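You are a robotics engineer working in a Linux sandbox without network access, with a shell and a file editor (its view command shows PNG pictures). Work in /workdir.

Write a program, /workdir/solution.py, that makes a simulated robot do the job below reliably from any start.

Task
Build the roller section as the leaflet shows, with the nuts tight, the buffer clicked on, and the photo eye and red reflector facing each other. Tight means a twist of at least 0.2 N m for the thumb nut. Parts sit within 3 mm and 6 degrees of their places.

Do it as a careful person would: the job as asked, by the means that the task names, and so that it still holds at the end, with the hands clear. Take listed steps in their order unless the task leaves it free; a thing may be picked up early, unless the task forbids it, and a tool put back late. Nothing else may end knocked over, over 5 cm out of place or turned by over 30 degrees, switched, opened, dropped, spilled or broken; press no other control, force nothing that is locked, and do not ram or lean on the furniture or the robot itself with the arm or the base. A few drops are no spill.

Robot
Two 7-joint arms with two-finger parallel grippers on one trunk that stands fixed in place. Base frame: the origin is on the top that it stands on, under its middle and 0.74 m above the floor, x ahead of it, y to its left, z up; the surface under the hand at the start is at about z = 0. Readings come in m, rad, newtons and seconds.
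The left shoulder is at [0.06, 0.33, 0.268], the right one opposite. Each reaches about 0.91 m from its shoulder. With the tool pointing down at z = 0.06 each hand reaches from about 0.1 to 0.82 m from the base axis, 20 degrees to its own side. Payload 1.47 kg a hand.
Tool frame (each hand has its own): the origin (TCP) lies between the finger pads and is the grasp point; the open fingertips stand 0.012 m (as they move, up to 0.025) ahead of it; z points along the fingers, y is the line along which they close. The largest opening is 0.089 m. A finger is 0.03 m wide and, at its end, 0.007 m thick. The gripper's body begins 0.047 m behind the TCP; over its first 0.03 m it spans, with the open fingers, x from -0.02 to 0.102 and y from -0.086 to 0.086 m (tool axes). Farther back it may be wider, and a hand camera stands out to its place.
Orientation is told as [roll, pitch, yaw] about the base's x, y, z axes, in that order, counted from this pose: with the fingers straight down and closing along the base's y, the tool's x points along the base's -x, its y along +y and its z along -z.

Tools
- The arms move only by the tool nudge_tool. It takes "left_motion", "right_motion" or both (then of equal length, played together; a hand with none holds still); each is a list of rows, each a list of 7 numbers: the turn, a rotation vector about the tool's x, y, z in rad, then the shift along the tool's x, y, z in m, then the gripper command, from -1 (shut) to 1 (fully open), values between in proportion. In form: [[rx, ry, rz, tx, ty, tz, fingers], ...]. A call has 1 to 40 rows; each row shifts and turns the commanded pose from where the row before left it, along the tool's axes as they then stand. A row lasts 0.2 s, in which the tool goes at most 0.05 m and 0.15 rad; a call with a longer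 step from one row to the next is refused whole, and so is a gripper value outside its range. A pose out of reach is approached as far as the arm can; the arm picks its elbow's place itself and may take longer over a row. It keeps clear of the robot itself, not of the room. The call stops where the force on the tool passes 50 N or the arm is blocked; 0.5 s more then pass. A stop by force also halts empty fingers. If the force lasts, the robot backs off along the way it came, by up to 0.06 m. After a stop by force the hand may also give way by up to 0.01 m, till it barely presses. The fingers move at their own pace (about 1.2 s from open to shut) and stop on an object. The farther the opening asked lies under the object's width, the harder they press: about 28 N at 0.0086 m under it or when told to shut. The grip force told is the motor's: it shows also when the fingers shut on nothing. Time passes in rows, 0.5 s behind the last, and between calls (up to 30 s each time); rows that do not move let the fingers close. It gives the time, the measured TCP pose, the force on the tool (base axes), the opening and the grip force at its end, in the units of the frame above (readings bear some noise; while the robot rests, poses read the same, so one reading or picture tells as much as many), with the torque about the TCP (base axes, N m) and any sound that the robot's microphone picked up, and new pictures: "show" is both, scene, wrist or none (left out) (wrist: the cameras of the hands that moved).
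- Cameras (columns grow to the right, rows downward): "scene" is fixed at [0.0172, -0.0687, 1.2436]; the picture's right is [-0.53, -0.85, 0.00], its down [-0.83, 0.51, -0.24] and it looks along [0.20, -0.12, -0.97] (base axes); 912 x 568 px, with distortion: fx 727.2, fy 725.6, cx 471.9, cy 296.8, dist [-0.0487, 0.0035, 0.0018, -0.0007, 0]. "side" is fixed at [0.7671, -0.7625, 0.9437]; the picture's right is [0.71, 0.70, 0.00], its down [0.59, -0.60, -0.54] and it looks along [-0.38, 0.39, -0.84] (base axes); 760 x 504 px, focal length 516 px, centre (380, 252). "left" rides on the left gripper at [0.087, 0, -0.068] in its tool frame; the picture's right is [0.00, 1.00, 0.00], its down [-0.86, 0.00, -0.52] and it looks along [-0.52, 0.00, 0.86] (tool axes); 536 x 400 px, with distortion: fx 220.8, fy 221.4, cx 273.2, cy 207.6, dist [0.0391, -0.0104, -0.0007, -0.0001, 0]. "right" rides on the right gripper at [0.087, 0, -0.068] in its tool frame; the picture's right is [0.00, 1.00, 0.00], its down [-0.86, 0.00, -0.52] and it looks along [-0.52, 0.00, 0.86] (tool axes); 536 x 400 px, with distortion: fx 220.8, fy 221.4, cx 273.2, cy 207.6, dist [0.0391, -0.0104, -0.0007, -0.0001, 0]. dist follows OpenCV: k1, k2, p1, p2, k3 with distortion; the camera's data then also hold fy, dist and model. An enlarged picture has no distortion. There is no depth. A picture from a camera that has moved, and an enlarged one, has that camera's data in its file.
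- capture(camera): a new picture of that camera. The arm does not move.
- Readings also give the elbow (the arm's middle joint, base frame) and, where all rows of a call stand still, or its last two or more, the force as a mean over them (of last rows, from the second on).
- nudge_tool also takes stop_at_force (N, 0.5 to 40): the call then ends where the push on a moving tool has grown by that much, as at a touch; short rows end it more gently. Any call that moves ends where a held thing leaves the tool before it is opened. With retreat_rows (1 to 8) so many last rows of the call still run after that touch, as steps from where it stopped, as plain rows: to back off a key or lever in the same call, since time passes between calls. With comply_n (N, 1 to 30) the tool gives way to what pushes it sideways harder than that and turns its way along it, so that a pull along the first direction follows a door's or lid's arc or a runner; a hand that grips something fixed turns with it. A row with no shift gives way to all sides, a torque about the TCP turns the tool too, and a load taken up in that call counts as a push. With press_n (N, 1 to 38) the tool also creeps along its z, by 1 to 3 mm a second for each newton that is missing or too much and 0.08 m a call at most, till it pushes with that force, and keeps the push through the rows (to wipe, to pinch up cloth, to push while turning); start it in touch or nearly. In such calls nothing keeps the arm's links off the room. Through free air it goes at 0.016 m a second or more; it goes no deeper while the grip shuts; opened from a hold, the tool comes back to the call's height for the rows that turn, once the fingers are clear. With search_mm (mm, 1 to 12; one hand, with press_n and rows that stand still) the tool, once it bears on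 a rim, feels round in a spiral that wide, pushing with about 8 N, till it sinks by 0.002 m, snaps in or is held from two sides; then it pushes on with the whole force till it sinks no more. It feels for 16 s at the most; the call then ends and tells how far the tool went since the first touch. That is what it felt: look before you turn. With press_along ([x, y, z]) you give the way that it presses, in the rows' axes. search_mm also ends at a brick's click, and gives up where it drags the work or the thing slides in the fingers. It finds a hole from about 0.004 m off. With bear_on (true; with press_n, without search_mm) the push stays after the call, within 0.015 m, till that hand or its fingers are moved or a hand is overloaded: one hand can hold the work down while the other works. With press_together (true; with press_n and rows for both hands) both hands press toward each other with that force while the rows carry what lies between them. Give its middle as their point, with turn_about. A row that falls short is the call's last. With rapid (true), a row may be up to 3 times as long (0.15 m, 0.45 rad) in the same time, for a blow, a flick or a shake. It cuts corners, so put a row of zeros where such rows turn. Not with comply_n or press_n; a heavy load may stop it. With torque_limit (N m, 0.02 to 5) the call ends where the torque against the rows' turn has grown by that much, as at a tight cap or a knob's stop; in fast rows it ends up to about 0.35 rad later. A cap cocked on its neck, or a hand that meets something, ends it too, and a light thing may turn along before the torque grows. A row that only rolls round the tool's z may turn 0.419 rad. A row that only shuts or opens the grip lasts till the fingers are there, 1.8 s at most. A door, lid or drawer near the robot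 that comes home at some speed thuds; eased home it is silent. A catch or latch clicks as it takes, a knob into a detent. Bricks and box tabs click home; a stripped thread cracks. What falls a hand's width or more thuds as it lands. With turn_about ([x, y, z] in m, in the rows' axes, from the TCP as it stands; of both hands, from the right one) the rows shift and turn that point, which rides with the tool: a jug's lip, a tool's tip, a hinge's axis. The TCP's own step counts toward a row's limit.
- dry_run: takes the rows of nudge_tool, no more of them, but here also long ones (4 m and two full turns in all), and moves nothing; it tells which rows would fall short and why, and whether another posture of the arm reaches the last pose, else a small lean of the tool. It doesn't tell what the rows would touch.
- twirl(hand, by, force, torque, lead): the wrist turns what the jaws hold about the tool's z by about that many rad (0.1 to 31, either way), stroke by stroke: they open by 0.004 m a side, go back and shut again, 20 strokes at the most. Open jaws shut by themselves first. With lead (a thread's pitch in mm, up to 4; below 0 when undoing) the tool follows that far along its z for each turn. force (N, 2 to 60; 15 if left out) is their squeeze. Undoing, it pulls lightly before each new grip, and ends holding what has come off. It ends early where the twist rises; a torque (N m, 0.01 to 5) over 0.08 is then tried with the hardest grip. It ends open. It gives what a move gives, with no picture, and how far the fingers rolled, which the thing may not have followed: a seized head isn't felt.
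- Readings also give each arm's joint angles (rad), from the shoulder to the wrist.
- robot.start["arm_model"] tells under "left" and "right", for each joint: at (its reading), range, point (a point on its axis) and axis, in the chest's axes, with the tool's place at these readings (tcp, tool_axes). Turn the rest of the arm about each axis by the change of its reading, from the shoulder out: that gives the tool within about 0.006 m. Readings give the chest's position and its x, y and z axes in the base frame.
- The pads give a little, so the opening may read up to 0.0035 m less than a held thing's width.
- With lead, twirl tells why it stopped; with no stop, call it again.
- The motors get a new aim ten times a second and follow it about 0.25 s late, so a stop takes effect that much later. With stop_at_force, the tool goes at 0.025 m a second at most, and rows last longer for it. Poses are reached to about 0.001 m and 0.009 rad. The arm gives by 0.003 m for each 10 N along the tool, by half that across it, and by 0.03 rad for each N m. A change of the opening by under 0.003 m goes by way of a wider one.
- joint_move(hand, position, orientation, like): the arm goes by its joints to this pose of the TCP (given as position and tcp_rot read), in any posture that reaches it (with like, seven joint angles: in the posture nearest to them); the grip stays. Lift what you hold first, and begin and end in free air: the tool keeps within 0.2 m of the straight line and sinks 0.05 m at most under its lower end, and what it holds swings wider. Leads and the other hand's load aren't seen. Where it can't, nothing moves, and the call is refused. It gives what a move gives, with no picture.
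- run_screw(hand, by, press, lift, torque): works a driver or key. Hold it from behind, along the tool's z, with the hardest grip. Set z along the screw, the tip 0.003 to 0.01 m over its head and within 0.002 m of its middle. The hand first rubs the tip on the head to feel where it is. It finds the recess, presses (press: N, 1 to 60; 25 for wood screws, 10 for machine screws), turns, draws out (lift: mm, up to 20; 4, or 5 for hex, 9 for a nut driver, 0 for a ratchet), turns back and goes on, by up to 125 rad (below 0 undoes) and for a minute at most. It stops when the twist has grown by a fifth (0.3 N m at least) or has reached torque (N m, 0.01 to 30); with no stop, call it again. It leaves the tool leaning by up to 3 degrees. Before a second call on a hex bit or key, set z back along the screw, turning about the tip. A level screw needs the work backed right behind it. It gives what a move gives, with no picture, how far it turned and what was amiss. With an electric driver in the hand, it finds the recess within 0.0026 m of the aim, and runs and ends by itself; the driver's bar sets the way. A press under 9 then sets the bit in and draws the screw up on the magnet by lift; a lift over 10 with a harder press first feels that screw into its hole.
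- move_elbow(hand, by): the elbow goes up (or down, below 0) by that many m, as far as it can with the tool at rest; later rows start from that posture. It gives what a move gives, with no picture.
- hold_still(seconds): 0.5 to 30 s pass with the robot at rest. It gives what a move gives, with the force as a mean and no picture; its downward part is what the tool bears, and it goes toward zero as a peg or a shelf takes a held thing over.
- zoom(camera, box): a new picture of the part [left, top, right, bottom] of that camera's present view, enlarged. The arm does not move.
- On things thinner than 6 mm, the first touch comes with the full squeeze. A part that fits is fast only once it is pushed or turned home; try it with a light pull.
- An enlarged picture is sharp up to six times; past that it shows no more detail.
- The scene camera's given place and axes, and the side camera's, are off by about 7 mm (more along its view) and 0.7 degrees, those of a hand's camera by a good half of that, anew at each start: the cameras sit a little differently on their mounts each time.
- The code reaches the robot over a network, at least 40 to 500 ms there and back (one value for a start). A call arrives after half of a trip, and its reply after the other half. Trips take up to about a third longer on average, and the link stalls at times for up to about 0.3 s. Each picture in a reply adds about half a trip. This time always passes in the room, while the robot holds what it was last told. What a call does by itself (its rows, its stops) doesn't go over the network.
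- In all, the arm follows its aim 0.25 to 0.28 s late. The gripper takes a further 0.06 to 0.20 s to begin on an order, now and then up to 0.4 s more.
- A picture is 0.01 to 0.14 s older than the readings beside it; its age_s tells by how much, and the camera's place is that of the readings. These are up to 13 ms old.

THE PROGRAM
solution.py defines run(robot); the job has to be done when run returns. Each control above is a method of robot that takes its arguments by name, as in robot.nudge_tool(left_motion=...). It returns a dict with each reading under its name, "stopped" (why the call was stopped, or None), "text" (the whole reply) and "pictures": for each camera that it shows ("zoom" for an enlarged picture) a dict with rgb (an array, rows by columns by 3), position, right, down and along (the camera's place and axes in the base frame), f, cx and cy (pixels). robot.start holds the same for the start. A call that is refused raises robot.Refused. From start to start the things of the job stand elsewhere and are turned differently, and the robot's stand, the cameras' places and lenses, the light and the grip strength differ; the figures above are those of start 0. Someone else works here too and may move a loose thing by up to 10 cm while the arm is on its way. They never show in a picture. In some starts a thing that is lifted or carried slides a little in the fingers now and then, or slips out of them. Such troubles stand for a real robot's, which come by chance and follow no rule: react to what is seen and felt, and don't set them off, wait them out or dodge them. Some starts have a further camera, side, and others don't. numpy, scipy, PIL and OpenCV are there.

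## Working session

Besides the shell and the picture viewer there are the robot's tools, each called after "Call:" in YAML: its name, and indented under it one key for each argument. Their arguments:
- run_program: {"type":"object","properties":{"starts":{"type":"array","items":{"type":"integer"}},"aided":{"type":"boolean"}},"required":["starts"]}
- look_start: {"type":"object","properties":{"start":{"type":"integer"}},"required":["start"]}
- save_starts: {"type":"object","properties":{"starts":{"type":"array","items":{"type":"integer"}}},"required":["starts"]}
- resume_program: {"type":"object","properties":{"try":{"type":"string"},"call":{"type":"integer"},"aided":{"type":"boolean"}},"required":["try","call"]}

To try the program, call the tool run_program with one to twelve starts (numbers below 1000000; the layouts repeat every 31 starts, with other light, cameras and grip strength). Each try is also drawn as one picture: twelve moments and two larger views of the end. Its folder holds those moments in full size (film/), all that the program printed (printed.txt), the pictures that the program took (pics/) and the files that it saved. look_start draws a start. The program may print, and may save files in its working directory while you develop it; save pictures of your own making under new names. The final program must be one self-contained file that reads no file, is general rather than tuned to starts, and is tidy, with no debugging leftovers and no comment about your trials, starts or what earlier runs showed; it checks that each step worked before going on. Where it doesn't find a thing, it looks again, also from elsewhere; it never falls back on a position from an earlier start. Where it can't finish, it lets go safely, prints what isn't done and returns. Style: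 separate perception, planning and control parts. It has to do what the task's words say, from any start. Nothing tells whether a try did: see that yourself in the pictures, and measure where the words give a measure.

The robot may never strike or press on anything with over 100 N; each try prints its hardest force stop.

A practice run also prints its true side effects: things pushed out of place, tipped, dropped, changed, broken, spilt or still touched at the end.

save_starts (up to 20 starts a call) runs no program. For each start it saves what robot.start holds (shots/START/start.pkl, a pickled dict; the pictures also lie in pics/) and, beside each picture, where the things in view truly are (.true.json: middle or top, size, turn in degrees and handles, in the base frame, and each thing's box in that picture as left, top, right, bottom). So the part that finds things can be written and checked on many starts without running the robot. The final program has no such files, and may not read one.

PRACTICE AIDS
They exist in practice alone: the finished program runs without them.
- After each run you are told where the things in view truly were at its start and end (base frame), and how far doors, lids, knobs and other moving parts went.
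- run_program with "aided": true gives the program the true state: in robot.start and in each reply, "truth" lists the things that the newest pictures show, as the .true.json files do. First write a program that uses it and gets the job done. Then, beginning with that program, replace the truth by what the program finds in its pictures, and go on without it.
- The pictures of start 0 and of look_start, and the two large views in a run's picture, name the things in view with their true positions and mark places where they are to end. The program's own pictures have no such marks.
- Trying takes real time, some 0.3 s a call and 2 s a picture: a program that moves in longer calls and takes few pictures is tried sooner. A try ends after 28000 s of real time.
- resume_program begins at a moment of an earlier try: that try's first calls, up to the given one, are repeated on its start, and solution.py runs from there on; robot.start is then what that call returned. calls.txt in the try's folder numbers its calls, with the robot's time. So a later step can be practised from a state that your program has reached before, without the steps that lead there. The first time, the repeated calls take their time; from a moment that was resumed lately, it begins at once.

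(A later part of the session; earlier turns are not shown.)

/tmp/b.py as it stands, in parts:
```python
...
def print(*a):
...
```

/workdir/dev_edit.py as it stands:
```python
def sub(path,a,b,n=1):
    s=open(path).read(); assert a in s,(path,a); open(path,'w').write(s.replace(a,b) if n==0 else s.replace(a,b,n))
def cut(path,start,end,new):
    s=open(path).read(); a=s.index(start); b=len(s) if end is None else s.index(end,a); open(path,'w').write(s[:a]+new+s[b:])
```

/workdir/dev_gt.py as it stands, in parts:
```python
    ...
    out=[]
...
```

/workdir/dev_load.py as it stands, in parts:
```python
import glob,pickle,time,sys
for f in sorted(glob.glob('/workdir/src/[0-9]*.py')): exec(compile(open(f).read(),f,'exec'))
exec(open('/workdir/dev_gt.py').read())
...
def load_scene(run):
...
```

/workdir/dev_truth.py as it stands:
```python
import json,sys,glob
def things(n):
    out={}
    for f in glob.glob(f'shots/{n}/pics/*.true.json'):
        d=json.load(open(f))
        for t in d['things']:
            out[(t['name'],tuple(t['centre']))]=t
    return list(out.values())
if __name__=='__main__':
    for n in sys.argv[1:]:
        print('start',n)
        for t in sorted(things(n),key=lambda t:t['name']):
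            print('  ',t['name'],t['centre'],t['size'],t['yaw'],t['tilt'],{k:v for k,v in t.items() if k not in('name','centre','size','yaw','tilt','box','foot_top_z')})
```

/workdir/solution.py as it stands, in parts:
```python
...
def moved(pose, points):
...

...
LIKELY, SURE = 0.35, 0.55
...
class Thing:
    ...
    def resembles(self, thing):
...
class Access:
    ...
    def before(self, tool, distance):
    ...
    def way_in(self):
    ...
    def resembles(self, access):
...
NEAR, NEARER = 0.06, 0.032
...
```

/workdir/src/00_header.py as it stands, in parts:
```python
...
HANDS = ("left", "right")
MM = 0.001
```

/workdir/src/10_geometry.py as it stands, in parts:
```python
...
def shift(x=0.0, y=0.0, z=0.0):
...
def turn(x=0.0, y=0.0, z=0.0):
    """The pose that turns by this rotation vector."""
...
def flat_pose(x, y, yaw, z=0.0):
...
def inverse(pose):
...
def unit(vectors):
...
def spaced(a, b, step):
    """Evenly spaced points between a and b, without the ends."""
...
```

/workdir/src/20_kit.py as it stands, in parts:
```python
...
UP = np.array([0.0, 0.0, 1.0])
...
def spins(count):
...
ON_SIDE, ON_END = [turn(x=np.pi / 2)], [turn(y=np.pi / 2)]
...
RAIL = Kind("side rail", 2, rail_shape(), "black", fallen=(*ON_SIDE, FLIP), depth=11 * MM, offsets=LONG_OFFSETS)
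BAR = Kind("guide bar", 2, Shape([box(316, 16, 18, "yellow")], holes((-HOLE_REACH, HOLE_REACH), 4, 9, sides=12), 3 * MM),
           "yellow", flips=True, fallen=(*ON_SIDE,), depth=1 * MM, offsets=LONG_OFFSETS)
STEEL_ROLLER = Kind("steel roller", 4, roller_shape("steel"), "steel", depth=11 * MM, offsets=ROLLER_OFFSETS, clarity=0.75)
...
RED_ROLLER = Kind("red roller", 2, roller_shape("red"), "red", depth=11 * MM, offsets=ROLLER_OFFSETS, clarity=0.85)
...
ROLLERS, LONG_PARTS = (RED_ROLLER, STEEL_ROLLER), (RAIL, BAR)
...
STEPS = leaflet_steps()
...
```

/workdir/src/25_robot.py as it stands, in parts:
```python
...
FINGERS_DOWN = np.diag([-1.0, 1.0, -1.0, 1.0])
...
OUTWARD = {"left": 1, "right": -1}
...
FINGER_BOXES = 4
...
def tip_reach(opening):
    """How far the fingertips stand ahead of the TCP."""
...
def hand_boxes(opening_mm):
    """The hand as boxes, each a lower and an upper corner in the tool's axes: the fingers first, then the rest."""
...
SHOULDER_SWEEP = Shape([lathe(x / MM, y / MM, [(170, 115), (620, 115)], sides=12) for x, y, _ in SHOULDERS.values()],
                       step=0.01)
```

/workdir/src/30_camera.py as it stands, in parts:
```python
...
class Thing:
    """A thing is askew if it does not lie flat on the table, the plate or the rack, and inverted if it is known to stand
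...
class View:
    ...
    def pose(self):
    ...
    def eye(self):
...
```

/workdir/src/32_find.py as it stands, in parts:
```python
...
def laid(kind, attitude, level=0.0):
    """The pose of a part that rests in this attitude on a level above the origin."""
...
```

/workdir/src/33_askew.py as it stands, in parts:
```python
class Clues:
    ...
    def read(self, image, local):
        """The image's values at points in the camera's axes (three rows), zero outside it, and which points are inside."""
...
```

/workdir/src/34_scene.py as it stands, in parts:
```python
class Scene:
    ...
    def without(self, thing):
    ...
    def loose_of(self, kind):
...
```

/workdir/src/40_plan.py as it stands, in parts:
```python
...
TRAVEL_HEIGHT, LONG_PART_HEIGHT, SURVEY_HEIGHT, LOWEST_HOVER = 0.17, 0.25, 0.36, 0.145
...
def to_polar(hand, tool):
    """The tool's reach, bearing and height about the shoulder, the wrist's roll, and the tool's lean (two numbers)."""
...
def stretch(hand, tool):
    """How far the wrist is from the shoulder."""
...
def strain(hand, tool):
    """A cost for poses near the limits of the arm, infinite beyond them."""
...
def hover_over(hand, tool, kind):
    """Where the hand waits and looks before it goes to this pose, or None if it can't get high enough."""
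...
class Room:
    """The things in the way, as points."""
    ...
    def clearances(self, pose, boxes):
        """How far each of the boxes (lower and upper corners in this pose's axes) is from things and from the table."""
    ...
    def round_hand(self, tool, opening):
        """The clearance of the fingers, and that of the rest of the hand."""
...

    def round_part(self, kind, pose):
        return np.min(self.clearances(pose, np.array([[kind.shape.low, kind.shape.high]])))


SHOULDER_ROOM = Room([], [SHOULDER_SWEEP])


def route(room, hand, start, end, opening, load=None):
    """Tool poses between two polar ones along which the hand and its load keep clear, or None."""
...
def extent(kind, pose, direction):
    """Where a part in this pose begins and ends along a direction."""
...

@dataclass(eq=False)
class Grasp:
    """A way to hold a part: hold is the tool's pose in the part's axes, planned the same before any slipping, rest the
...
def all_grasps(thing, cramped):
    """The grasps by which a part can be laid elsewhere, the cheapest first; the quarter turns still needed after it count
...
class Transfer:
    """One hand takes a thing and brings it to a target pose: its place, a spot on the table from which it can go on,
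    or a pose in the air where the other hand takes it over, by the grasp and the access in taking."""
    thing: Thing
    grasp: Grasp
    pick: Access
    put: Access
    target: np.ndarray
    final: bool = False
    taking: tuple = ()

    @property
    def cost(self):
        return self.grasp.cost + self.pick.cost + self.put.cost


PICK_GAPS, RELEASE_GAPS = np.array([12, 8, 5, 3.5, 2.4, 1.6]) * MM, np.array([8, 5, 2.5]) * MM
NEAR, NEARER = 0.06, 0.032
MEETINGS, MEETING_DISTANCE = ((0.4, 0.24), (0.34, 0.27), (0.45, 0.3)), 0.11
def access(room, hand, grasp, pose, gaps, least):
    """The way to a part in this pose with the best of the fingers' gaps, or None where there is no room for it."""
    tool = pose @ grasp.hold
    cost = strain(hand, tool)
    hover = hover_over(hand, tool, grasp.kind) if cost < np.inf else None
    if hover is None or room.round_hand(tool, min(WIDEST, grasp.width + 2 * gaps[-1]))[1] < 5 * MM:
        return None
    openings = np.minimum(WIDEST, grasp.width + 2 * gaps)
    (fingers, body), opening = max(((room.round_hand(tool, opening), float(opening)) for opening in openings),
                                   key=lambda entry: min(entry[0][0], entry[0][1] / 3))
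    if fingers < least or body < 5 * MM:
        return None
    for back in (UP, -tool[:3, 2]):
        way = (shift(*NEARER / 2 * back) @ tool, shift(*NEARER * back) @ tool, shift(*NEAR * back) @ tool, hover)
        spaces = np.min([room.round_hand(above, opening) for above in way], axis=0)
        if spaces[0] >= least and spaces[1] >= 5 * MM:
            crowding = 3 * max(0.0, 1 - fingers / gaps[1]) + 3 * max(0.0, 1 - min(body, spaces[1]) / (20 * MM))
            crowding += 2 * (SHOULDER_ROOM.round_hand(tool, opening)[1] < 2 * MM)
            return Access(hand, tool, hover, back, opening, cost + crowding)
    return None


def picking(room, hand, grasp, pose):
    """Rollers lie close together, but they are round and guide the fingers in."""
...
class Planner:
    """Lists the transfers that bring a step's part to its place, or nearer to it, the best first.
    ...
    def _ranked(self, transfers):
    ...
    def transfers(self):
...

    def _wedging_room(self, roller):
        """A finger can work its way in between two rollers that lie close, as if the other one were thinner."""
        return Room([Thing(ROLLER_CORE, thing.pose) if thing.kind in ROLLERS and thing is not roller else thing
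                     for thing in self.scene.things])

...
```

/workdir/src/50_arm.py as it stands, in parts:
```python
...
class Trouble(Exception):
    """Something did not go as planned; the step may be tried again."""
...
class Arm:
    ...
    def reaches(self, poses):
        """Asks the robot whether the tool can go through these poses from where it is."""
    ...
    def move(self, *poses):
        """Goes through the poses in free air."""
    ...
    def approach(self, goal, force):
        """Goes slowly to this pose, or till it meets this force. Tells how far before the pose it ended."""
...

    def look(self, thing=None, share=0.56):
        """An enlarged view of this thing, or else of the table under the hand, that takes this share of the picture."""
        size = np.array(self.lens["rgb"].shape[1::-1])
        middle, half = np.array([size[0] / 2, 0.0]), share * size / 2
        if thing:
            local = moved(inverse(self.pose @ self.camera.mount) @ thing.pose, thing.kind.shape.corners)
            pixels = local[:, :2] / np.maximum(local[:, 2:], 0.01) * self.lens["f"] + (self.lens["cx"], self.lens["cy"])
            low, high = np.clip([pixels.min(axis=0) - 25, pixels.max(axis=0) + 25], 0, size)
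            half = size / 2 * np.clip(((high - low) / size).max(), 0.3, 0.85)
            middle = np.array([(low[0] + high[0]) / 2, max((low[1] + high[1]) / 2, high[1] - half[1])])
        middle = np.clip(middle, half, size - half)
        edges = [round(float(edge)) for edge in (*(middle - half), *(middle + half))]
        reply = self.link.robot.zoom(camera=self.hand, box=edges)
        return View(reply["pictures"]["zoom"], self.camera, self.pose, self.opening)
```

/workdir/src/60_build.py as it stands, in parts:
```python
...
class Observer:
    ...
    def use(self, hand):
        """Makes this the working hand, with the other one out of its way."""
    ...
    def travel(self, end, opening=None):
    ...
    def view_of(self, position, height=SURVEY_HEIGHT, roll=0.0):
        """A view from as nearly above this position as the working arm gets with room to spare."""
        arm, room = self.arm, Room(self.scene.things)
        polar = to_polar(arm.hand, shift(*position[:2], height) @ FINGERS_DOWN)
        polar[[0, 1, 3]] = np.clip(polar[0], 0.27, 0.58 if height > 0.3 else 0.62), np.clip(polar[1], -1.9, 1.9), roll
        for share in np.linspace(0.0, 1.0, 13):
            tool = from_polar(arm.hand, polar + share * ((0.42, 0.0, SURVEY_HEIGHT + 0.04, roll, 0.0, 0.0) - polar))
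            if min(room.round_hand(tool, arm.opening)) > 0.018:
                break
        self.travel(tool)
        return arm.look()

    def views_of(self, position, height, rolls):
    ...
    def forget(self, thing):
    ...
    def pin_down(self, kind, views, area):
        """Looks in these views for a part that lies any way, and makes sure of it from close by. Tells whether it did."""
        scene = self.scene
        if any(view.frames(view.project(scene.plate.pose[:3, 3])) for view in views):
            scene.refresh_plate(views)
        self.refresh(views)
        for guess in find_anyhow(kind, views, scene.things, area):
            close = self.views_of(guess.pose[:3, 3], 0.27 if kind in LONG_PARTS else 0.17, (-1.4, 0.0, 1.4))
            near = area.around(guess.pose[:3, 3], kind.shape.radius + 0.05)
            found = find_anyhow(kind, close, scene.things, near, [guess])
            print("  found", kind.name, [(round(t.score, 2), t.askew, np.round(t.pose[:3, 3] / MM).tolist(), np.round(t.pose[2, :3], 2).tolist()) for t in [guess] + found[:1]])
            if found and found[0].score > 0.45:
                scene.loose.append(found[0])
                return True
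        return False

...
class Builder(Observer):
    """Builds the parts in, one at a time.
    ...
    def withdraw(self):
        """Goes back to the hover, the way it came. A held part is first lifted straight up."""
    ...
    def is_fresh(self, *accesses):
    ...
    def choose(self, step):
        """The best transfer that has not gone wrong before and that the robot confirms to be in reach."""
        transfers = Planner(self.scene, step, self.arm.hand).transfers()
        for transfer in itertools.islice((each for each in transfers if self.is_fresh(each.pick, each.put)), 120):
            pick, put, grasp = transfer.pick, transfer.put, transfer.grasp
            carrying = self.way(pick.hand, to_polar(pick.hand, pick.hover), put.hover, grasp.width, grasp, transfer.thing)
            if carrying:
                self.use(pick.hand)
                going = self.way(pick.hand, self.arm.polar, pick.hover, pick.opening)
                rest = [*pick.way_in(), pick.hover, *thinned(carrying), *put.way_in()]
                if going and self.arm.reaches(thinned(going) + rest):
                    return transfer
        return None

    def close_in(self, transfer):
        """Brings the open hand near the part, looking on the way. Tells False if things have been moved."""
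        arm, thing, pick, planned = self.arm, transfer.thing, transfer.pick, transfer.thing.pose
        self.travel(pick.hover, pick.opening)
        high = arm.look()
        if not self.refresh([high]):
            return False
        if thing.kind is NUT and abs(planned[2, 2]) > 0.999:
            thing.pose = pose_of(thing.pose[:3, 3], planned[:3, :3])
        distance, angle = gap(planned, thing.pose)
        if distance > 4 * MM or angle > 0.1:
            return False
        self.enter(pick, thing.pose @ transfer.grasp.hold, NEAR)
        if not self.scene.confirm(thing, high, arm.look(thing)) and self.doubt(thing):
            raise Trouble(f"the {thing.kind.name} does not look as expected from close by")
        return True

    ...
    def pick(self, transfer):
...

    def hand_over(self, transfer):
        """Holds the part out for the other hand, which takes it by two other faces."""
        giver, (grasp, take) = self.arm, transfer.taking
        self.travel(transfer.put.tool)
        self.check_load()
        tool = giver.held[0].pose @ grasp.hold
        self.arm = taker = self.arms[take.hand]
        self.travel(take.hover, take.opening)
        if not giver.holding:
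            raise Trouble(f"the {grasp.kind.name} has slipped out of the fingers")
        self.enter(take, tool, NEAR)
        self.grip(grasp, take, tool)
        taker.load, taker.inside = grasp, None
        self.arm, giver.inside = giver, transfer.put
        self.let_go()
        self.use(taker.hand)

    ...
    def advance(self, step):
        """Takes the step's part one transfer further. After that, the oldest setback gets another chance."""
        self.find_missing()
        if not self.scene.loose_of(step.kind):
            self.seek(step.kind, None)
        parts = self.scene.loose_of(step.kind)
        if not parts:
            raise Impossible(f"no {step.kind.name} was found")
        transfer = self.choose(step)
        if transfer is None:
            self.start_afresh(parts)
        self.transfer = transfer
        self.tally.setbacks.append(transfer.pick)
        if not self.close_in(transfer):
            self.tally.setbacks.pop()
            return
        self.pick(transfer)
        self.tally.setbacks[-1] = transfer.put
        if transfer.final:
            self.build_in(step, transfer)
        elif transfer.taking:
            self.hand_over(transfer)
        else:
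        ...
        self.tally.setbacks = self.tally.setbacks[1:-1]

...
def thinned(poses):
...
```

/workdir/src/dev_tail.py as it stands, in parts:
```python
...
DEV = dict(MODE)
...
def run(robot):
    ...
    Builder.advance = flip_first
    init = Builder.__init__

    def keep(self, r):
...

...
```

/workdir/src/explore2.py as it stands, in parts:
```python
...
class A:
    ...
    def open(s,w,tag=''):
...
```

View /tmp/s.png

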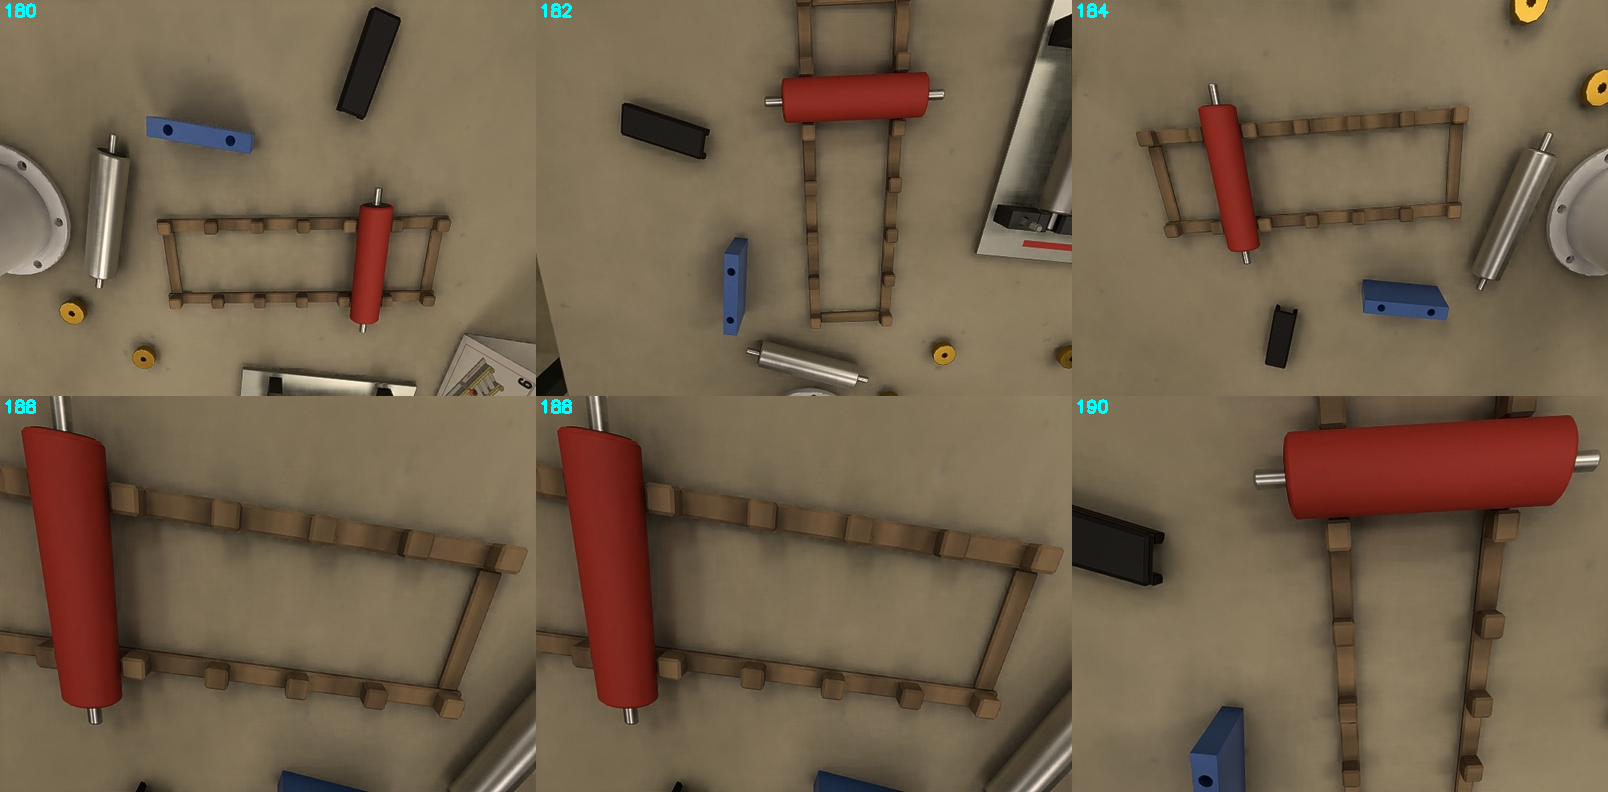

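```bash
cd /workdir; cat > /tmp/d2.py <<'E'
from dev_load import *
sc,_=load_scene('023_start50')
sc.built=list(STEPS[:6])
keep=lambda t: not(t.kind is RAIL or (t.kind is STEEL_ROLLER and t.pose[0,3]>0.2) or (t.kind is RED_ROLLER and t.pose[0,3]<0.4))
sc.loose=[t for t in sc.loose if keep(t)]
PARK={h:np.array([0.5,OUTWARD[h]*np.radians(85),SURVEY_HEIGHT,0,0,0]) for h in HANDS}
th=sc.loose_of(STEEL_ROLLER)[0]
room=Room(sc.things)
for cramped in (False,True):
  for g in all_grasps(th,cramped):
    for h in HANDS:
        tool=th.pose@g.hold
        if strain(h,tool)<np.inf and room.round_hand(tool,g.width+3.2*MM)[1]>0.001:
            p=picking(room,h,g,th.pose)
            print(cramped,h,np.round(tool[:3,3]*1000),'z',tool[:3,2],'x',tool[:3,0],'stretch %.3f'%stretch(h,tool),'room',np.round(np.array(room.round_hand(tool,g.width+3.2*MM))*1000,1),'hover',hover_over(h,tool,g.kind) is not None,'pick',p and (round(p.cost,1),bool(route(room,h,PARK[h],to_polar(h,p.hover),p.opening)),p.back))
for tr in Planner(sc,STEPS[6],'left').transfers():
    h=tr.pick.hand
    print(h,round(tr.cost,1),np.round(tr.pick.tool[:3,3]*1000),tr.pick.tool[:3,2],bool(route(Room(sc.without(tr.thing)),h,to_polar(h,tr.pick.hover),to_polar(h,tr.put.hover),tr.grasp.width,tr.grasp)))
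E
./py /tmp/d2.py | cut -c1-220
```

```text
False left [167. 362.  31.] z [-0.09 -0.57 -0.82] x [ 0.13  0.81 -0.57] stretch 0.150 room [ 1.5 11.3] hover True pick (np.float64(6.0), True, array([0., 0., 1.]))
False left [164. 342.  35.] z [-0.11 -0.7  -0.71] x [-0.11 -0.7   0.71] stretch 0.170 room [1.5 2.4] hover True pick None
False left [169. 373.  31.] z [-0.09 -0.57 -0.82] x [ 0.13  0.81 -0.57] stretch 0.161 room [1.5 1.9] hover True pick None
True left [167. 362.  31.] z [-0.09 -0.57 -0.82] x [ 0.13  0.81 -0.57] stretch 0.150 room [ 1.5 11.3] hover True pick (np.float64(6.0), True, array([0., 0., 1.]))
True left [164. 342.  35.] z [-0.11 -0.7  -0.71] x [-0.11 -0.7   0.71] stretch 0.170 room [1.5 2.4] hover True pick None
True left [166. 352.  33.] z [-0.11 -0.7  -0.71] x [-0.11 -0.7   0.71] stretch 0.179 room [1.5 3.4] hover True pick None
True left [167. 362.  34.] z [-0.09 -0.57 -0.82] x [ 0.13  0.81 -0.57] stretch 0.150 room [ 1.5 12.4] hover True pick (np.float64(6.0), True, array([0., 0., 1.]))
True left [167. 362.  33.] z [-0.11 -0.7  -0.71] x [-0.11 -0.7   0.71] stretch 0.188 room [1.5 1.2] hover True pick None
True left [166. 352.  37.] z [-0.11 -0.7  -0.71] x [-0.11 -0.7   0.71] stretch 0.179 room [1.5 6.8] hover True pick (np.float64(4.9), True, array([0., 0., 1.]))
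True left [167. 362.  38.] z [-0.09 -0.57 -0.82] x [ 0.13  0.81 -0.57] stretch 0.150 room [ 1.5 12. ] hover True pick (np.float64(5.9), True, array([0., 0., 1.]))
True left [167. 362.  37.] z [-0.11 -0.7  -0.71] x [-0.11 -0.7   0.71] stretch 0.188 room [1.5 3.7] hover True pick None
True left [171. 388.  38.] z [-0.08 -0.49 -0.87] x [-0.14 -0.85  0.5 ] stretch 0.156 room [1.5 3. ] hover True pick None
left 9.2 [167. 362.  31.] [-0.09 -0.57 -0.82] True
left 9.2 [167. 362.  31.] [-0.09 -0.57 -0.82] True
left 10.1 [167. 362.  34.] [-0.09 -0.57 -0.82] True
left 10.3 [166. 352.  37.] [-0.11 -0.7  -0.71] True
left 11.4 [167. 362.  38.] [-0.09 -0.57 -0.82] True
left 9.2 [167. 362.  31.] [-0.09 -0.57 -0.82] True
left 10.1 [167. 362.  34.] [-0.09 -0.57 -0.82] True
left 10.3 [166. 352.  37.] [-0.11 -0.7  -0.71] True
left 11.4 [167. 362.  38.] [-0.09 -0.57 -0.82] True
```

```bash
cd /workdir; rm -rf backup/src_023; cp -r src backup/src_023; cat > /tmp/e5.py <<'E'
exec(open('/workdir/dev_edit.py').read())
P='/workdir/src/'
L=P+'40_plan.py'
sub(L,'''    def round_part(self, kind, pose):
        return np.min(self.clearances(pose, np.array([[kind.shape.low, kind.shape.high]])))
''','''    def round_part(self, kind, pose):
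        return np.min(self.clearances(pose, np.array([[kind.shape.low, kind.shape.high]])))

    def admits(self, kind, pose):
        """Whether a part can be in this pose, even if it touches things there."""
        return self.clearances(pose, np.array([[kind.shape.low + 2 * MM, kind.shape.high - 2 * MM]]))[0][0] > 0
''')
sub(L,'''@dataclass(eq=False)
class Access:''','''def shoving_grasps(thing, direction):
    """The poses of the shut fingers just behind a part that is to be pushed in this direction, the cheapest first."""
    kind, pose, sideways = thing.kind, thing.pose, np.cross(UP, direction)
    behind = pose[:3, 3] + direction * (extent(kind, pose, direction)[0] - 5 * MM - pose[:3, 3] @ direction)
    behind[2] = extent(kind, pose, UP)[0] + 2.5 * MM
    leans = [np.zeros(3)] + [angle * spin[:3, :3] @ direction for angle in (0.35, 0.6) for spin in spins(8)]
    for lean, aside, spin in itertools.product(leans, (0.0, 5 * MM, -5 * MM), spins(4)):
        axes = turn(*lean) @ turn(z=np.arctan2(direction[1], direction[0])) @ spin @ FINGERS_DOWN
        ahead, below = np.abs([direction, UP] @ axes[:3, :2]) @ (15 * MM, 12 * MM)
        tips = behind - ahead * direction + below * UP + aside * sideways
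        tool = shift(*tips) @ axes @ shift(z=-tip_reach(0.0))
        yield Grasp(kind, inverse(pose) @ tool, 0.0, 3 * np.linalg.norm(lean) + 60 * abs(aside), np.eye(4))


@dataclass(eq=False)
class Access:''')
sub(L,'''    or a pose in the air where the other hand takes it over, by the grasp and the access in taking."""''',
'''    or a pose in the air where the other hand takes it over, by the grasp and the access in taking. A thing that is
    shoved is not gripped but pushed along."""''')
sub(L,'''    taking: tuple = ()

''','''    taking: tuple = ()
    shoved: bool = False

''')
sub(L,'''PICK_GAPS, RELEASE_GAPS = np.array([12, 8, 5, 3.5, 2.4, 1.6]) * MM, np.array([8, 5, 2.5]) * MM
''','''PICK_GAPS, RELEASE_GAPS, SHUT_GAPS = (np.array(gaps) * MM for gaps in ([12, 8, 5, 3.5, 2.4, 1.6], [8, 5, 2.5], [1]))
SHOVES = (0.025, 0.05, 0.09, 0.14, 0.18)
''')
sub(L,"fingers / gaps[1])","fingers / gaps[:2].min())")
sub(L,'''    def _wedging_room(self, roller):''','''    def shoves(self):
        """The transfers that push a part out of a spot where it can't be gripped."""
        moves = [move for thing in self.parts for move in self._moves(thing)]
        for _, thing, way in sorted(moves, key=lambda move: move[0]):
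            yield from self._ranked(itertools.islice(self._shoves(thing, way), 24))[:6]

    def _moves(self, thing):
        """The free straight ways of a part along its own axes, each with the cost of gripping it after that."""
        kind, others, table = thing.kind, self.scene.without(thing), self.scene.table
        room, grasps = Room(others), all_grasps(thing, False)[:40]
        for axis, sign in itertools.product(thing.pose[:3, :3].T, (1, -1)):
            for way in np.outer(SHOVES, sign * unit(axis * (1, 1, 0))) if abs(axis[2]) < 0.72 else ():
                pose = shift(*way) @ thing.pose
                on_table = (pose[:2, 3] > table.low + 0.08).all() and (pose[:2, 3] < table.high - 0.08).all()
                if not on_table or not all(room.admits(kind, shift(*part) @ thing.pose) for part in spaced(0 * way, way, 0.01)):
                    break
                there = Room(others + [Thing(kind, pose)])
                costs = [grasp.cost + pick.cost for grasp in grasps for hand in HANDS
                         for pick in [picking(there, hand, grasp, pose)] if pick]
                if costs:
                    yield min(costs) + 10 * np.linalg.norm(way), thing, way

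    def _shoves(self, thing, way):
        room, target = Room(self.scene.without(thing)), shift(*way) @ thing.pose
        for grasp, hand in itertools.product(shoving_grasps(thing, unit(way)), HANDS):
            pick = access(self.room, hand, grasp, thing.pose, SHUT_GAPS, 0.2 * MM)
            put = pick and access(room, hand, grasp, target, SHUT_GAPS, 0.2 * MM)
            if put:
                tools = [shift(*part) @ pick.tool for part in spaced(0 * way, way, 0.015)]
                fingers, body = np.min([room.round_hand(tool, pick.opening) for tool in tools], axis=0)
                if fingers > 0 and body > 5 * MM and min(STAND_ROOM.from_hand(tool, 0.0) for tool in tools) > 0.022:
                    yield Transfer(thing, grasp, pick, put, target, shoved=True)

    def _wedging_room(self, roller):''')
sub(L,'''    def round_part(self, kind, pose):''','''    def from_hand(self, tool, opening):
        """How far the things are from the hand behind its fingers."""
        return self.clearances(tool, hand_boxes(round(opening / MM))[FINGER_BOXES:])[0].min()

    def round_part(self, kind, pose):''')
sub(L,"SHOULDER_ROOM = Room([], [SHOULDER_SWEEP])","STAND_ROOM, SHOULDER_ROOM = Room([]), Room([], [SHOULDER_SWEEP])")
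E
python3 /tmp/e5.py
cat > /tmp/d3.py <<'E'
from dev_load import *
def show(sc,step):
    t0=time.time()
    pl=Planner(sc,step,'left')
    for m in sorted([m for th in pl.parts for m in pl._moves(th)],key=lambda m:m[0]): print('move',round(m[0],1),m[1].pose[:2,3],m[2][:2]*1000)
    print(round(time.time()-t0,1),'s')
    for tr in itertools.islice(pl.shoves(),14):
        h=tr.pick.hand
        print(h,round(tr.cost,1),np.round(tr.pick.tool[:3,3]*1000),np.round(tr.put.tool[:2,3]*1000),'z',tr.pick.tool[:3,2],'x',tr.pick.tool[:3,0],round(time.time()-t0,1))
sc,_=load_scene('023_start50')
sc.built=list(STEPS[:6])
keep=lambda t: not(t.kind is RAIL or (t.kind is STEEL_ROLLER and t.pose[0,3]>0.2) or (t.kind is RED_ROLLER and t.pose[0,3]<0.4))
sc.loose=[t for t in sc.loose if keep(t)]
show(sc,STEPS[6])
sc,_=load_scene('023_start39')
sc.built=list(STEPS[:8])
sc.loose=[t for t in sc.loose if t.kind not in (RAIL,BAR,*ROLLERS)]
sc.loose+=[Thing(BAR,flat_pose(0.361,-0.361,np.radians(-2))@laid(BAR,ON_SIDE[0])),Thing(BAR,flat_pose(0.350,-0.390,np.radians(176))@laid(BAR,np.eye(4)))]
show(sc,STEPS[8])
E
./py /tmp/d3.py
```

```text
move 2.5 [0.16 0.34] [ 22.75 138.14]
move 2.5 [0.16 0.34] [ 29.25 177.61]
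0.7 s
left 4.7 [162. 246.  29.] [185. 384.] z [-0.56  0.09 -0.83] x [-0.16 -0.99 -0.  ] 2.5
left 4.9 [157. 247.  29.] [180. 385.] z [-0.56  0.09 -0.83] x [-0.16 -0.99 -0.  ] 2.5
left 5.2 [167. 245.  29.] [190. 384.] z [-0.56  0.09 -0.83] x [-0.16 -0.99 -0.  ] 2.5
left 5.7 [157. 247.  29.] [180. 385.] z [-0.56  0.09 -0.83] x [ 0.16  0.99 -0.  ] 2.5
left 5.8 [162. 246.  29.] [185. 384.] z [-0.56  0.09 -0.83] x [ 0.16  0.99 -0.  ] 2.5
left 6.4 [167. 245.  29.] [190. 384.] z [-0.56  0.09 -0.83] x [ 0.16  0.99 -0.  ] 2.5
right 8.2 [161. 237.  33.] [191. 414.] z [-0.33  0.46 -0.83] x [0.23 0.89 0.4 ] 3.5
move 0.3 [ 0.35 -0.39] [ -1.74 -24.94]
move 0.5 [ 0.35 -0.39] [ -3.49 -49.88]
move 0.9 [ 0.35 -0.39] [ -6.28 -89.78]
move 1.5 [ 0.35 -0.39] [  -9.77 -139.66]
move 3.0 [ 0.35 -0.39] [179.56 -12.56]
move 3.3 [ 0.35 -0.39] [89.78 -6.28]
move 3.5 [ 0.35 -0.39] [139.66  -9.77]
move 5.2 [ 0.35 -0.39] [49.88 -3.49]
move 7.3 [ 0.36 -0.36] [ 0.87 24.98]
move 7.5 [ 0.36 -0.36] [ 1.74 49.97]
move 7.9 [ 0.36 -0.36] [ 3.14 89.95]
move 8.8 [ 0.36 -0.36] [179.89  -6.28]
move 10.2 [ 0.36 -0.36] [89.95 -3.14]
move 10.4 [ 0.36 -0.36] [139.91  -4.89]
move 12.0 [ 0.36 -0.36] [49.97 -1.74]
5.6 s
right 2.1 [ 184. -388.   33.] [ 364. -401.] z [-0.37  0.43 -0.83] x [-0.15 -0.9  -0.4 ] 15.0
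right 2.2 [ 184. -388.   33.] [ 364. -401.] z [-0.37  0.43 -0.83] x [0.15 0.9  0.4 ] 15.0
right 2.4 [ 184. -393.   33.] [ 363. -406.] z [-0.37  0.43 -0.83] x [-0.15 -0.9  -0.4 ] 15.0
right 2.5 [ 184. -393.   33.] [ 363. -406.] z [-0.37  0.43 -0.83] x [0.15 0.9  0.4 ] 15.0
right 2.5 [ 181. -393.   33.] [ 361. -405.] z [-0.37  0.43 -0.83] x [ 0.92  0.02 -0.4 ] 15.0
right 2.7 [ 171. -396.   29.] [ 351. -409.] z [ 0.04  0.56 -0.83] x [ 1.   -0.07 -0.  ] 15.0
right 2.1 [ 184. -388.   33.] [ 274. -394.] z [-0.37  0.43 -0.83] x [-0.15 -0.9  -0.4 ] 15.9
right 2.2 [ 184. -388.   33.] [ 274. -394.] z [-0.37  0.43 -0.83] x [0.15 0.9  0.4 ] 15.9
right 2.3 [ 184. -393.   33.] [ 274. -399.] z [-0.37  0.43 -0.83] x [-0.15 -0.9  -0.4 ] 15.9
right 2.5 [ 184. -393.   33.] [ 274. -399.] z [-0.37  0.43 -0.83] x [0.15 0.9  0.4 ] 15.9
right 2.5 [ 181. -393.   33.] [ 271. -399.] z [-0.37  0.43 -0.83] x [ 0.92  0.02 -0.4 ] 15.9
right 2.7 [ 171. -396.   29.] [ 261. -403.] z [ 0.04  0.56 -0.83] x [ 1.   -0.07 -0.  ] 15.9
right 2.1 [ 184. -388.   33.] [ 324. -398.] z [-0.37  0.43 -0.83] x [-0.15 -0.9  -0.4 ] 17.0
right 2.2 [ 184. -388.   33.] [ 324. -398.] z [-0.37  0.43 -0.83] x [0.15 0.9  0.4 ] 17.0
```

```bash
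cd /workdir; cat > /tmp/e6.py <<'E'
exec(open('/workdir/dev_edit.py').read())
P='/workdir/src/'
M=P+'50_arm.py'
cut(M,'''    def look(self, thing=None''','''            half = size / 2 * np.clip''','''    def _pixels(self, points):
        local = moved(inverse(self.pose @ self.camera.mount), points)
        return local[..., :2] / np.maximum(local[..., 2:], 0.01) * self.lens["f"] + (self.lens["cx"], self.lens["cy"])

    def look(self, thing=None, share=0.56, spot=None):
        """An enlarged view of this thing, or else one that takes this share of the picture and shows the table under
        the hand, or round this spot."""
        size = np.array(self.lens["rgb"].shape[1::-1])
        half = share * size / 2
        middle = np.array([size[0] / 2, half[1]])
        if spot is not None:
            middle = np.clip(middle, self._pixels(spot) - 0.6 * half, self._pixels(spot) + 0.6 * half)
        if thing:
            pixels = self._pixels(moved(thing.pose, thing.kind.shape.corners))
            low, high = np.clip([pixels.min(axis=0) - 25, pixels.max(axis=0) + 25], 0, size)
''')
B=P+'60_build.py'
sub(B,'''        self.travel(tool)
        return arm.look()
''','''        self.travel(tool)
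        return arm.look(spot=np.array([*position[:2], 0.02]))
''')
sub(B,'''            if found and found[0].score > 0.45:
''','''            if found and (found[0].score > 0.45 or (guess.score > SURE and guess.resembles(found[0]))):
''')
cut(B,'''        transfers = Planner(self.scene, step, self.arm.hand).transfers()''','''    def close_in(self''','''        planner = Planner(self.scene, step, self.arm.hand)
        for transfers in (planner.transfers(), planner.shoves()):
            for transfer in itertools.islice((each for each in transfers if self.is_fresh(each.pick, each.put)), 120):
                pick, onward = transfer.pick, self.way_on(transfer)
                if onward:
                    self.use(pick.hand)
                    going = self.way(pick.hand, self.arm.polar, pick.hover, pick.opening)
                    if going and self.arm.reaches(thinned(going) + pick.way_in() + onward):
                        return transfer
        return None

    def way_on(self, transfer):
        """Some of the poses that the hand goes through once it is at the part, or None if there is no clear way."""
        pick, put, grasp = transfer.pick, transfer.put, transfer.grasp
        if transfer.shoved:
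            return [put.tool, *put.way_in()[::-1], put.hover]
        carrying = self.way(pick.hand, to_polar(pick.hand, pick.hover), put.hover, grasp.width, grasp, transfer.thing)
        return carrying and [pick.hover, *thinned(carrying), *put.way_in()]

''')
sub(B,"return [put.tool, *put.way_in()[::-1], put.hover]","return [*put.way_in()[::-1], put.hover]")
sub(B,'''    def hand_over(self, transfer):''','''    def shove(self, transfer):
        """Pushes the part along with the shut fingers. It is then looked at anew."""
        arm, thing = self.arm, transfer.thing
        start, way = thing.pose @ transfer.grasp.hold, (transfer.put.tool - transfer.pick.tool)[:3, 3]
        print(f"the {thing.kind.name} can't be gripped where it lies, so it is pushed along")
        if arm.approach(transfer.pick.before(start, NEARER), 6) > 4 * MM or arm.approach(start, 6) > 4 * MM:
            self.forget(thing)
            raise Trouble(f"the fingers met something beside the {thing.kind.name}")
        arm.approach(shift(*way) @ start, 12)
        thing.pose = shift(*(arm.pose - start)[:2, 3]) @ thing.pose
        self.forget(thing)
        arm.inside = transfer.put
        arm.move(shift(*-5 * MM * unit(way)) @ arm.pose)
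        self.withdraw()

    def hand_over(self, transfer):''')
sub(B,'''        self.pick(transfer)
        self.tally.setbacks[-1] = transfer.put
''','''        if transfer.shoved:
            self.shove(transfer)
            return
        self.pick(transfer)
        self.tally.setbacks[-1] = transfer.put
''')
E
python3 /tmp/e6.py; ./mk;  awk 'length>124' solution.py; ./py dev_names.py | tail -4 | cut -c1-200; ./tr 023_start39 266 272
```

```text
2805 lines
                if not on_table or not all(room.admits(kind, shift(*part) @ thing.pose) for part in spaced(0 * way, way, 0.01)):
unused: ['__post_init__']
attributes not defined here: ['Refused', 'T', 'all', 'any', 'append', 'argmax', 'argmin', 'as_matrix', 'as_rotvec', 'astype', 'choice', 'copy', 'default_rng', 'dirichlet', 'dry_run', 'exponential', 'e
stored, never read: []
long lines: 6
266 zoom r 
    # near guide bar 1.03 [np.float64(0.83)] [ 0.  -0.1]
267 nudge r 4r d[-1.5 -0.0 29.8] g32 stop_at_force=6 -> t591 [358.3 -341.1 64.0] [0.002 0.003 3.138] F[-0.6 -0.6 -0.5] T[-0.01 -0.03 -0.01] o31.6
268 nudge r 3r d[1.7 0.6 -1.0] g32  -> t592 [360.5 -342.1 65.1] [-0.002 -0.004 3.138] F[0.9 0.0 -0.4] T[0.01 -0.04 0.01] o31.6
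269 nudge r 5r d[-0.4 -0.4 32.1] g32 stop_at_force=6 -> t595 [359.8 -341.5 33.1] [-0.002 -0.005 3.138] F[0.5 0.2 -0.4] T[-0.03 0.01 0.01] o31.6
270 nudge r 2r d[0.0 0.0 0.0] g0  -> t597 [360.0 -341.6 33.3] [-0.002 -0.004 3.138] F[0.5 0.2 -0.1] T[0.00 -0.01 -0.01] o15.8
271 nudge r 9r d[-0.1 -0.8 -216.7] g0  -> t599 [360.8 -341.5 231.6] [0.002 0.019 3.136] F[0.0 0.1 1.0] T[0.00 0.01 -0.01] o0.1 STOP stopped in row 8 (right hand): the held thing left the tool; the commanded pose is now the measured one
    # guide bar 1: the guide bar has slipped out of the fingers
272 nudge r 2r d[0.0 0.0 0.0] g8  -> t601 [359.1 -341.2 229.1] [0.003 0.012 3.136] F[-0.1 0.2 -0.7] T[0.01 0.05 -0.01] o8.2
```

```bash
cd /workdir; cat > /tmp/e7.py <<'E'
exec(open('/workdir/dev_edit.py').read())
P='/workdir/src/'
sub(P+'40_plan.py','''                if not on_table or not all(room.admits(kind, shift(*part) @ thing.pose) for part in spaced(0 * way, way, 0.01)):
''','''                passed = (shift(*part) @ thing.pose for part in spaced(np.zeros(3), way, 0.01))
                if not on_table or not all(room.admits(kind, each) for each in passed):
''')
sub(P+'40_plan.py','spaced(0 * way, way, 0.015)','spaced(np.zeros(3), way, 0.015)')
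sub(P+'dev_tail.py','''    init = Builder.__init__
''','''    transfers, shoved, shove = Planner.transfers, [], Builder.shove

    def maybe_none(self):
        if self.step not in shoved:
            shoved.append(self.step)
            if rng.random() < DEV.get("shove", 0):
                return iter(())
        return transfers(self)

    def noted_shove(self, transfer):
        print(" shove", transfer.pick.hand, np.round(transfer.thing.pose[:3, 3] / MM), "to", np.round(transfer.target[:3, 3] / MM), "z", np.round(transfer.pick.tool[:3, 2], 2), "x", np.round(transfer.pick.tool[:3, 0], 2))
        shove(self, transfer)
    Planner.transfers, Builder.shove = maybe_none, noted_shove
    init = Builder.__init__
''')
E
python3 /tmp/e7.py; ./mk "dict(steps=range(10))"
```

```text
2980 lines
```

Call:
run_program:
  starts: [50,39]
  aided: true

```text
start 50: the program ran to its end; ended at 544 s after 312 calls; force stops 0; side effects: none; picture: runs/024_start50/film.png
truly, at the start (base frame, m): conveyor bed plate middle [0.434, 0.005, 0.046], turned -88.0 degrees; slotted side rail middle [0.386, -0.234, 0.018], turned 5.0 degrees; guide bar middle [0.394, -0.341, 0.009], turned -1.0 degrees; slotted side rail middle [0.376, -0.301, 0.018], turned 2.0 degrees; guide bar middle [0.332, -0.457, 0.009], turned 13.0 degrees; steel roller middle [0.25, 0.306, 0.022], turned -81.0 degrees; steel roller middle [0.269, 0.517, 0.016], turned -42.0 degrees; steel roller middle [0.48, 0.343, 0.022], turned -81.0 degrees; red rubber roller middle [0.388, 0.328, 0.022], turned -81.0 degrees; steel roller middle [0.164, 0.343, 0.016], turned -99.0 degrees; red rubber roller middle [0.434, 0.335, 0.022], turned -81.0 degrees; end stop middle [0.26, 0.43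, 0.031], turned -90.0 degrees; post sleeve middle [0.143, -0.222, 0.028], turned -36.0 degrees; post sleeve middle [0.161, -0.171, 0.028], turned -69.0 degrees; photo eye middle [0.084, -0.021, 0.011], turned 7.0 degrees; reflector middle [0.215, -0.048, 0.011], turned -168.0 degrees
truly, at the end (base frame, m): conveyor bed plate middle [0.434, 0.005, 0.046], turned -88.0 degrees; slotted side rail middle [0.504, 0.025, 0.028], turned 92.0 degrees; guide bar middle [0.505, 0.023, 0.055], turned 92.0 degrees; slotted side rail middle [0.364, 0.021, 0.028], turned 92.0 degrees; guide bar middle [0.363, 0.021, 0.055], turned 92.0 degrees; steel roller middle [0.43, 0.092, 0.038], turned -178.0 degrees; steel roller middle [0.429, 0.138, 0.038], turned 2.0 degrees; steel roller middle [0.432, 0.046, 0.038], turned 2.0 degrees; red rubber roller middle [0.433, 0.0, 0.038], turned 2.0 degrees; steel roller middle [0.435, -0.046, 0.038], turned -178.0 degrees; red rubber roller middle [0.437, -0.093, 0.038], turned 2.0 degrees; end stop middle [0.261, 0.43, 0.031], turned -90.0 degrees; post sleeve middle [0.143, -0.222, 0.028], turned -36.0 degrees; post sleeve middle [0.161, -0.171, 0.028], turned -69.0 degrees; photo eye middle [0.084, -0.021, 0.011], turned 7.0 degrees; reflector middle [0.215, -0.048, 0.011], turned -168.0 degrees
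[41] stock lacking: [] weak: []
[188] the steel roller can't be gripped where it lies, so it is pushed along
[312] end; done 10 t 544 cpu 34 MB 640

start 39: the program ran to its end; ended at 288 s after 110 calls; force stops 0; side effects: none; picture: runs/024_start39/film.png
truly, at the start (base frame, m): conveyor bed plate middle [0.437, -0.037, 0.046], turned -89.0 degrees; slotted side rail middle [0.344, -0.256, 0.018], turned -2.0 degrees; guide bar middle [0.36, -0.341, 0.009], turned 0.0 degrees; slotted side rail middle [0.378, -0.306, 0.018], turned -1.0 degrees; guide bar middle [0.351, -0.383, 0.009], turned 177.0 degrees; steel roller middle [0.318, 0.544, 0.016], turned 16.0 degrees; steel roller middle [0.377, 0.292, 0.022], turned -92.0 degrees; steel roller middle [0.516, 0.288, 0.022], turned -92.0 degrees; red rubber roller middle [0.399, 0.415, 0.016], turned -8.0 degrees; steel roller middle [0.33, 0.293, 0.022], turned -92.0 degrees; red rubber roller middle [0.102, 0.172, 0.016], turned -20.0 degrees; end stop middle [0.233, 0.444, 0.031], turned -108.0 degrees; post sleeve middle [0.236, -0.167, 0.028], turned 12.0 degrees; post sleeve middle [0.188, 0.095, 0.028], turned -133.0 degrees; photo eye middle [0.206, -0.004, 0.011], turned -166.0 degrees; reflector middle [0.232, -0.113, 0.011], turned -21.0 degrees
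truly, at the end (base frame, m): conveyor bed plate middle [0.437, -0.037, 0.046], turned -89.0 degrees; slotted side rail middle [0.507, -0.019, 0.028], turned 91.0 degrees; guide bar middle [0.36, -0.339, 0.009], turned 0.0 degrees; slotted side rail middle [0.379, -0.362, 0.019], turned -2.0 degrees; guide bar middle [0.351, -0.388, 0.009], turned 177.0 degrees; steel roller middle [0.318, 0.544, 0.016], turned 16.0 degrees; steel roller middle [0.377, 0.292, 0.022], turned -92.0 degrees; steel roller middle [0.516, 0.288, 0.022], turned -92.0 degrees; red rubber roller middle [0.399, 0.415, 0.016], turned -8.0 degrees; steel roller middle [0.33, 0.293, 0.022], turned -92.0 degrees; red rubber roller middle [0.102, 0.172, 0.016], turned -20.0 degrees; end stop middle [0.233, 0.444, 0.031], turned -108.0 degrees; post sleeve middle [0.236, -0.167, 0.028], turned 12.0 degrees; post sleeve middle [0.188, 0.095, 0.028], turned -133.0 degrees; photo eye middle [0.206, -0.004, 0.011], turned -166.0 degrees; reflector middle [0.232, -0.113, 0.011], turned -21.0 degrees
[41] stock lacking: [] weak: []
[70] side rail 2: the side rail has slipped out of the fingers
[85] side rail 2: no way was found to bring the side rail to its place
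[97] side rail 2: no way was found to bring the side rail to its place
[109] Giving up: no hand can get at the side rail. Not done: side rail 2, steel roller in slot 1, steel roller in slot 2, steel roller in slot 3, red roller in slot 4, steel roller in slot 5, red roller in 
[110] end; done 1 t 288 cpu 43 MB 340
```

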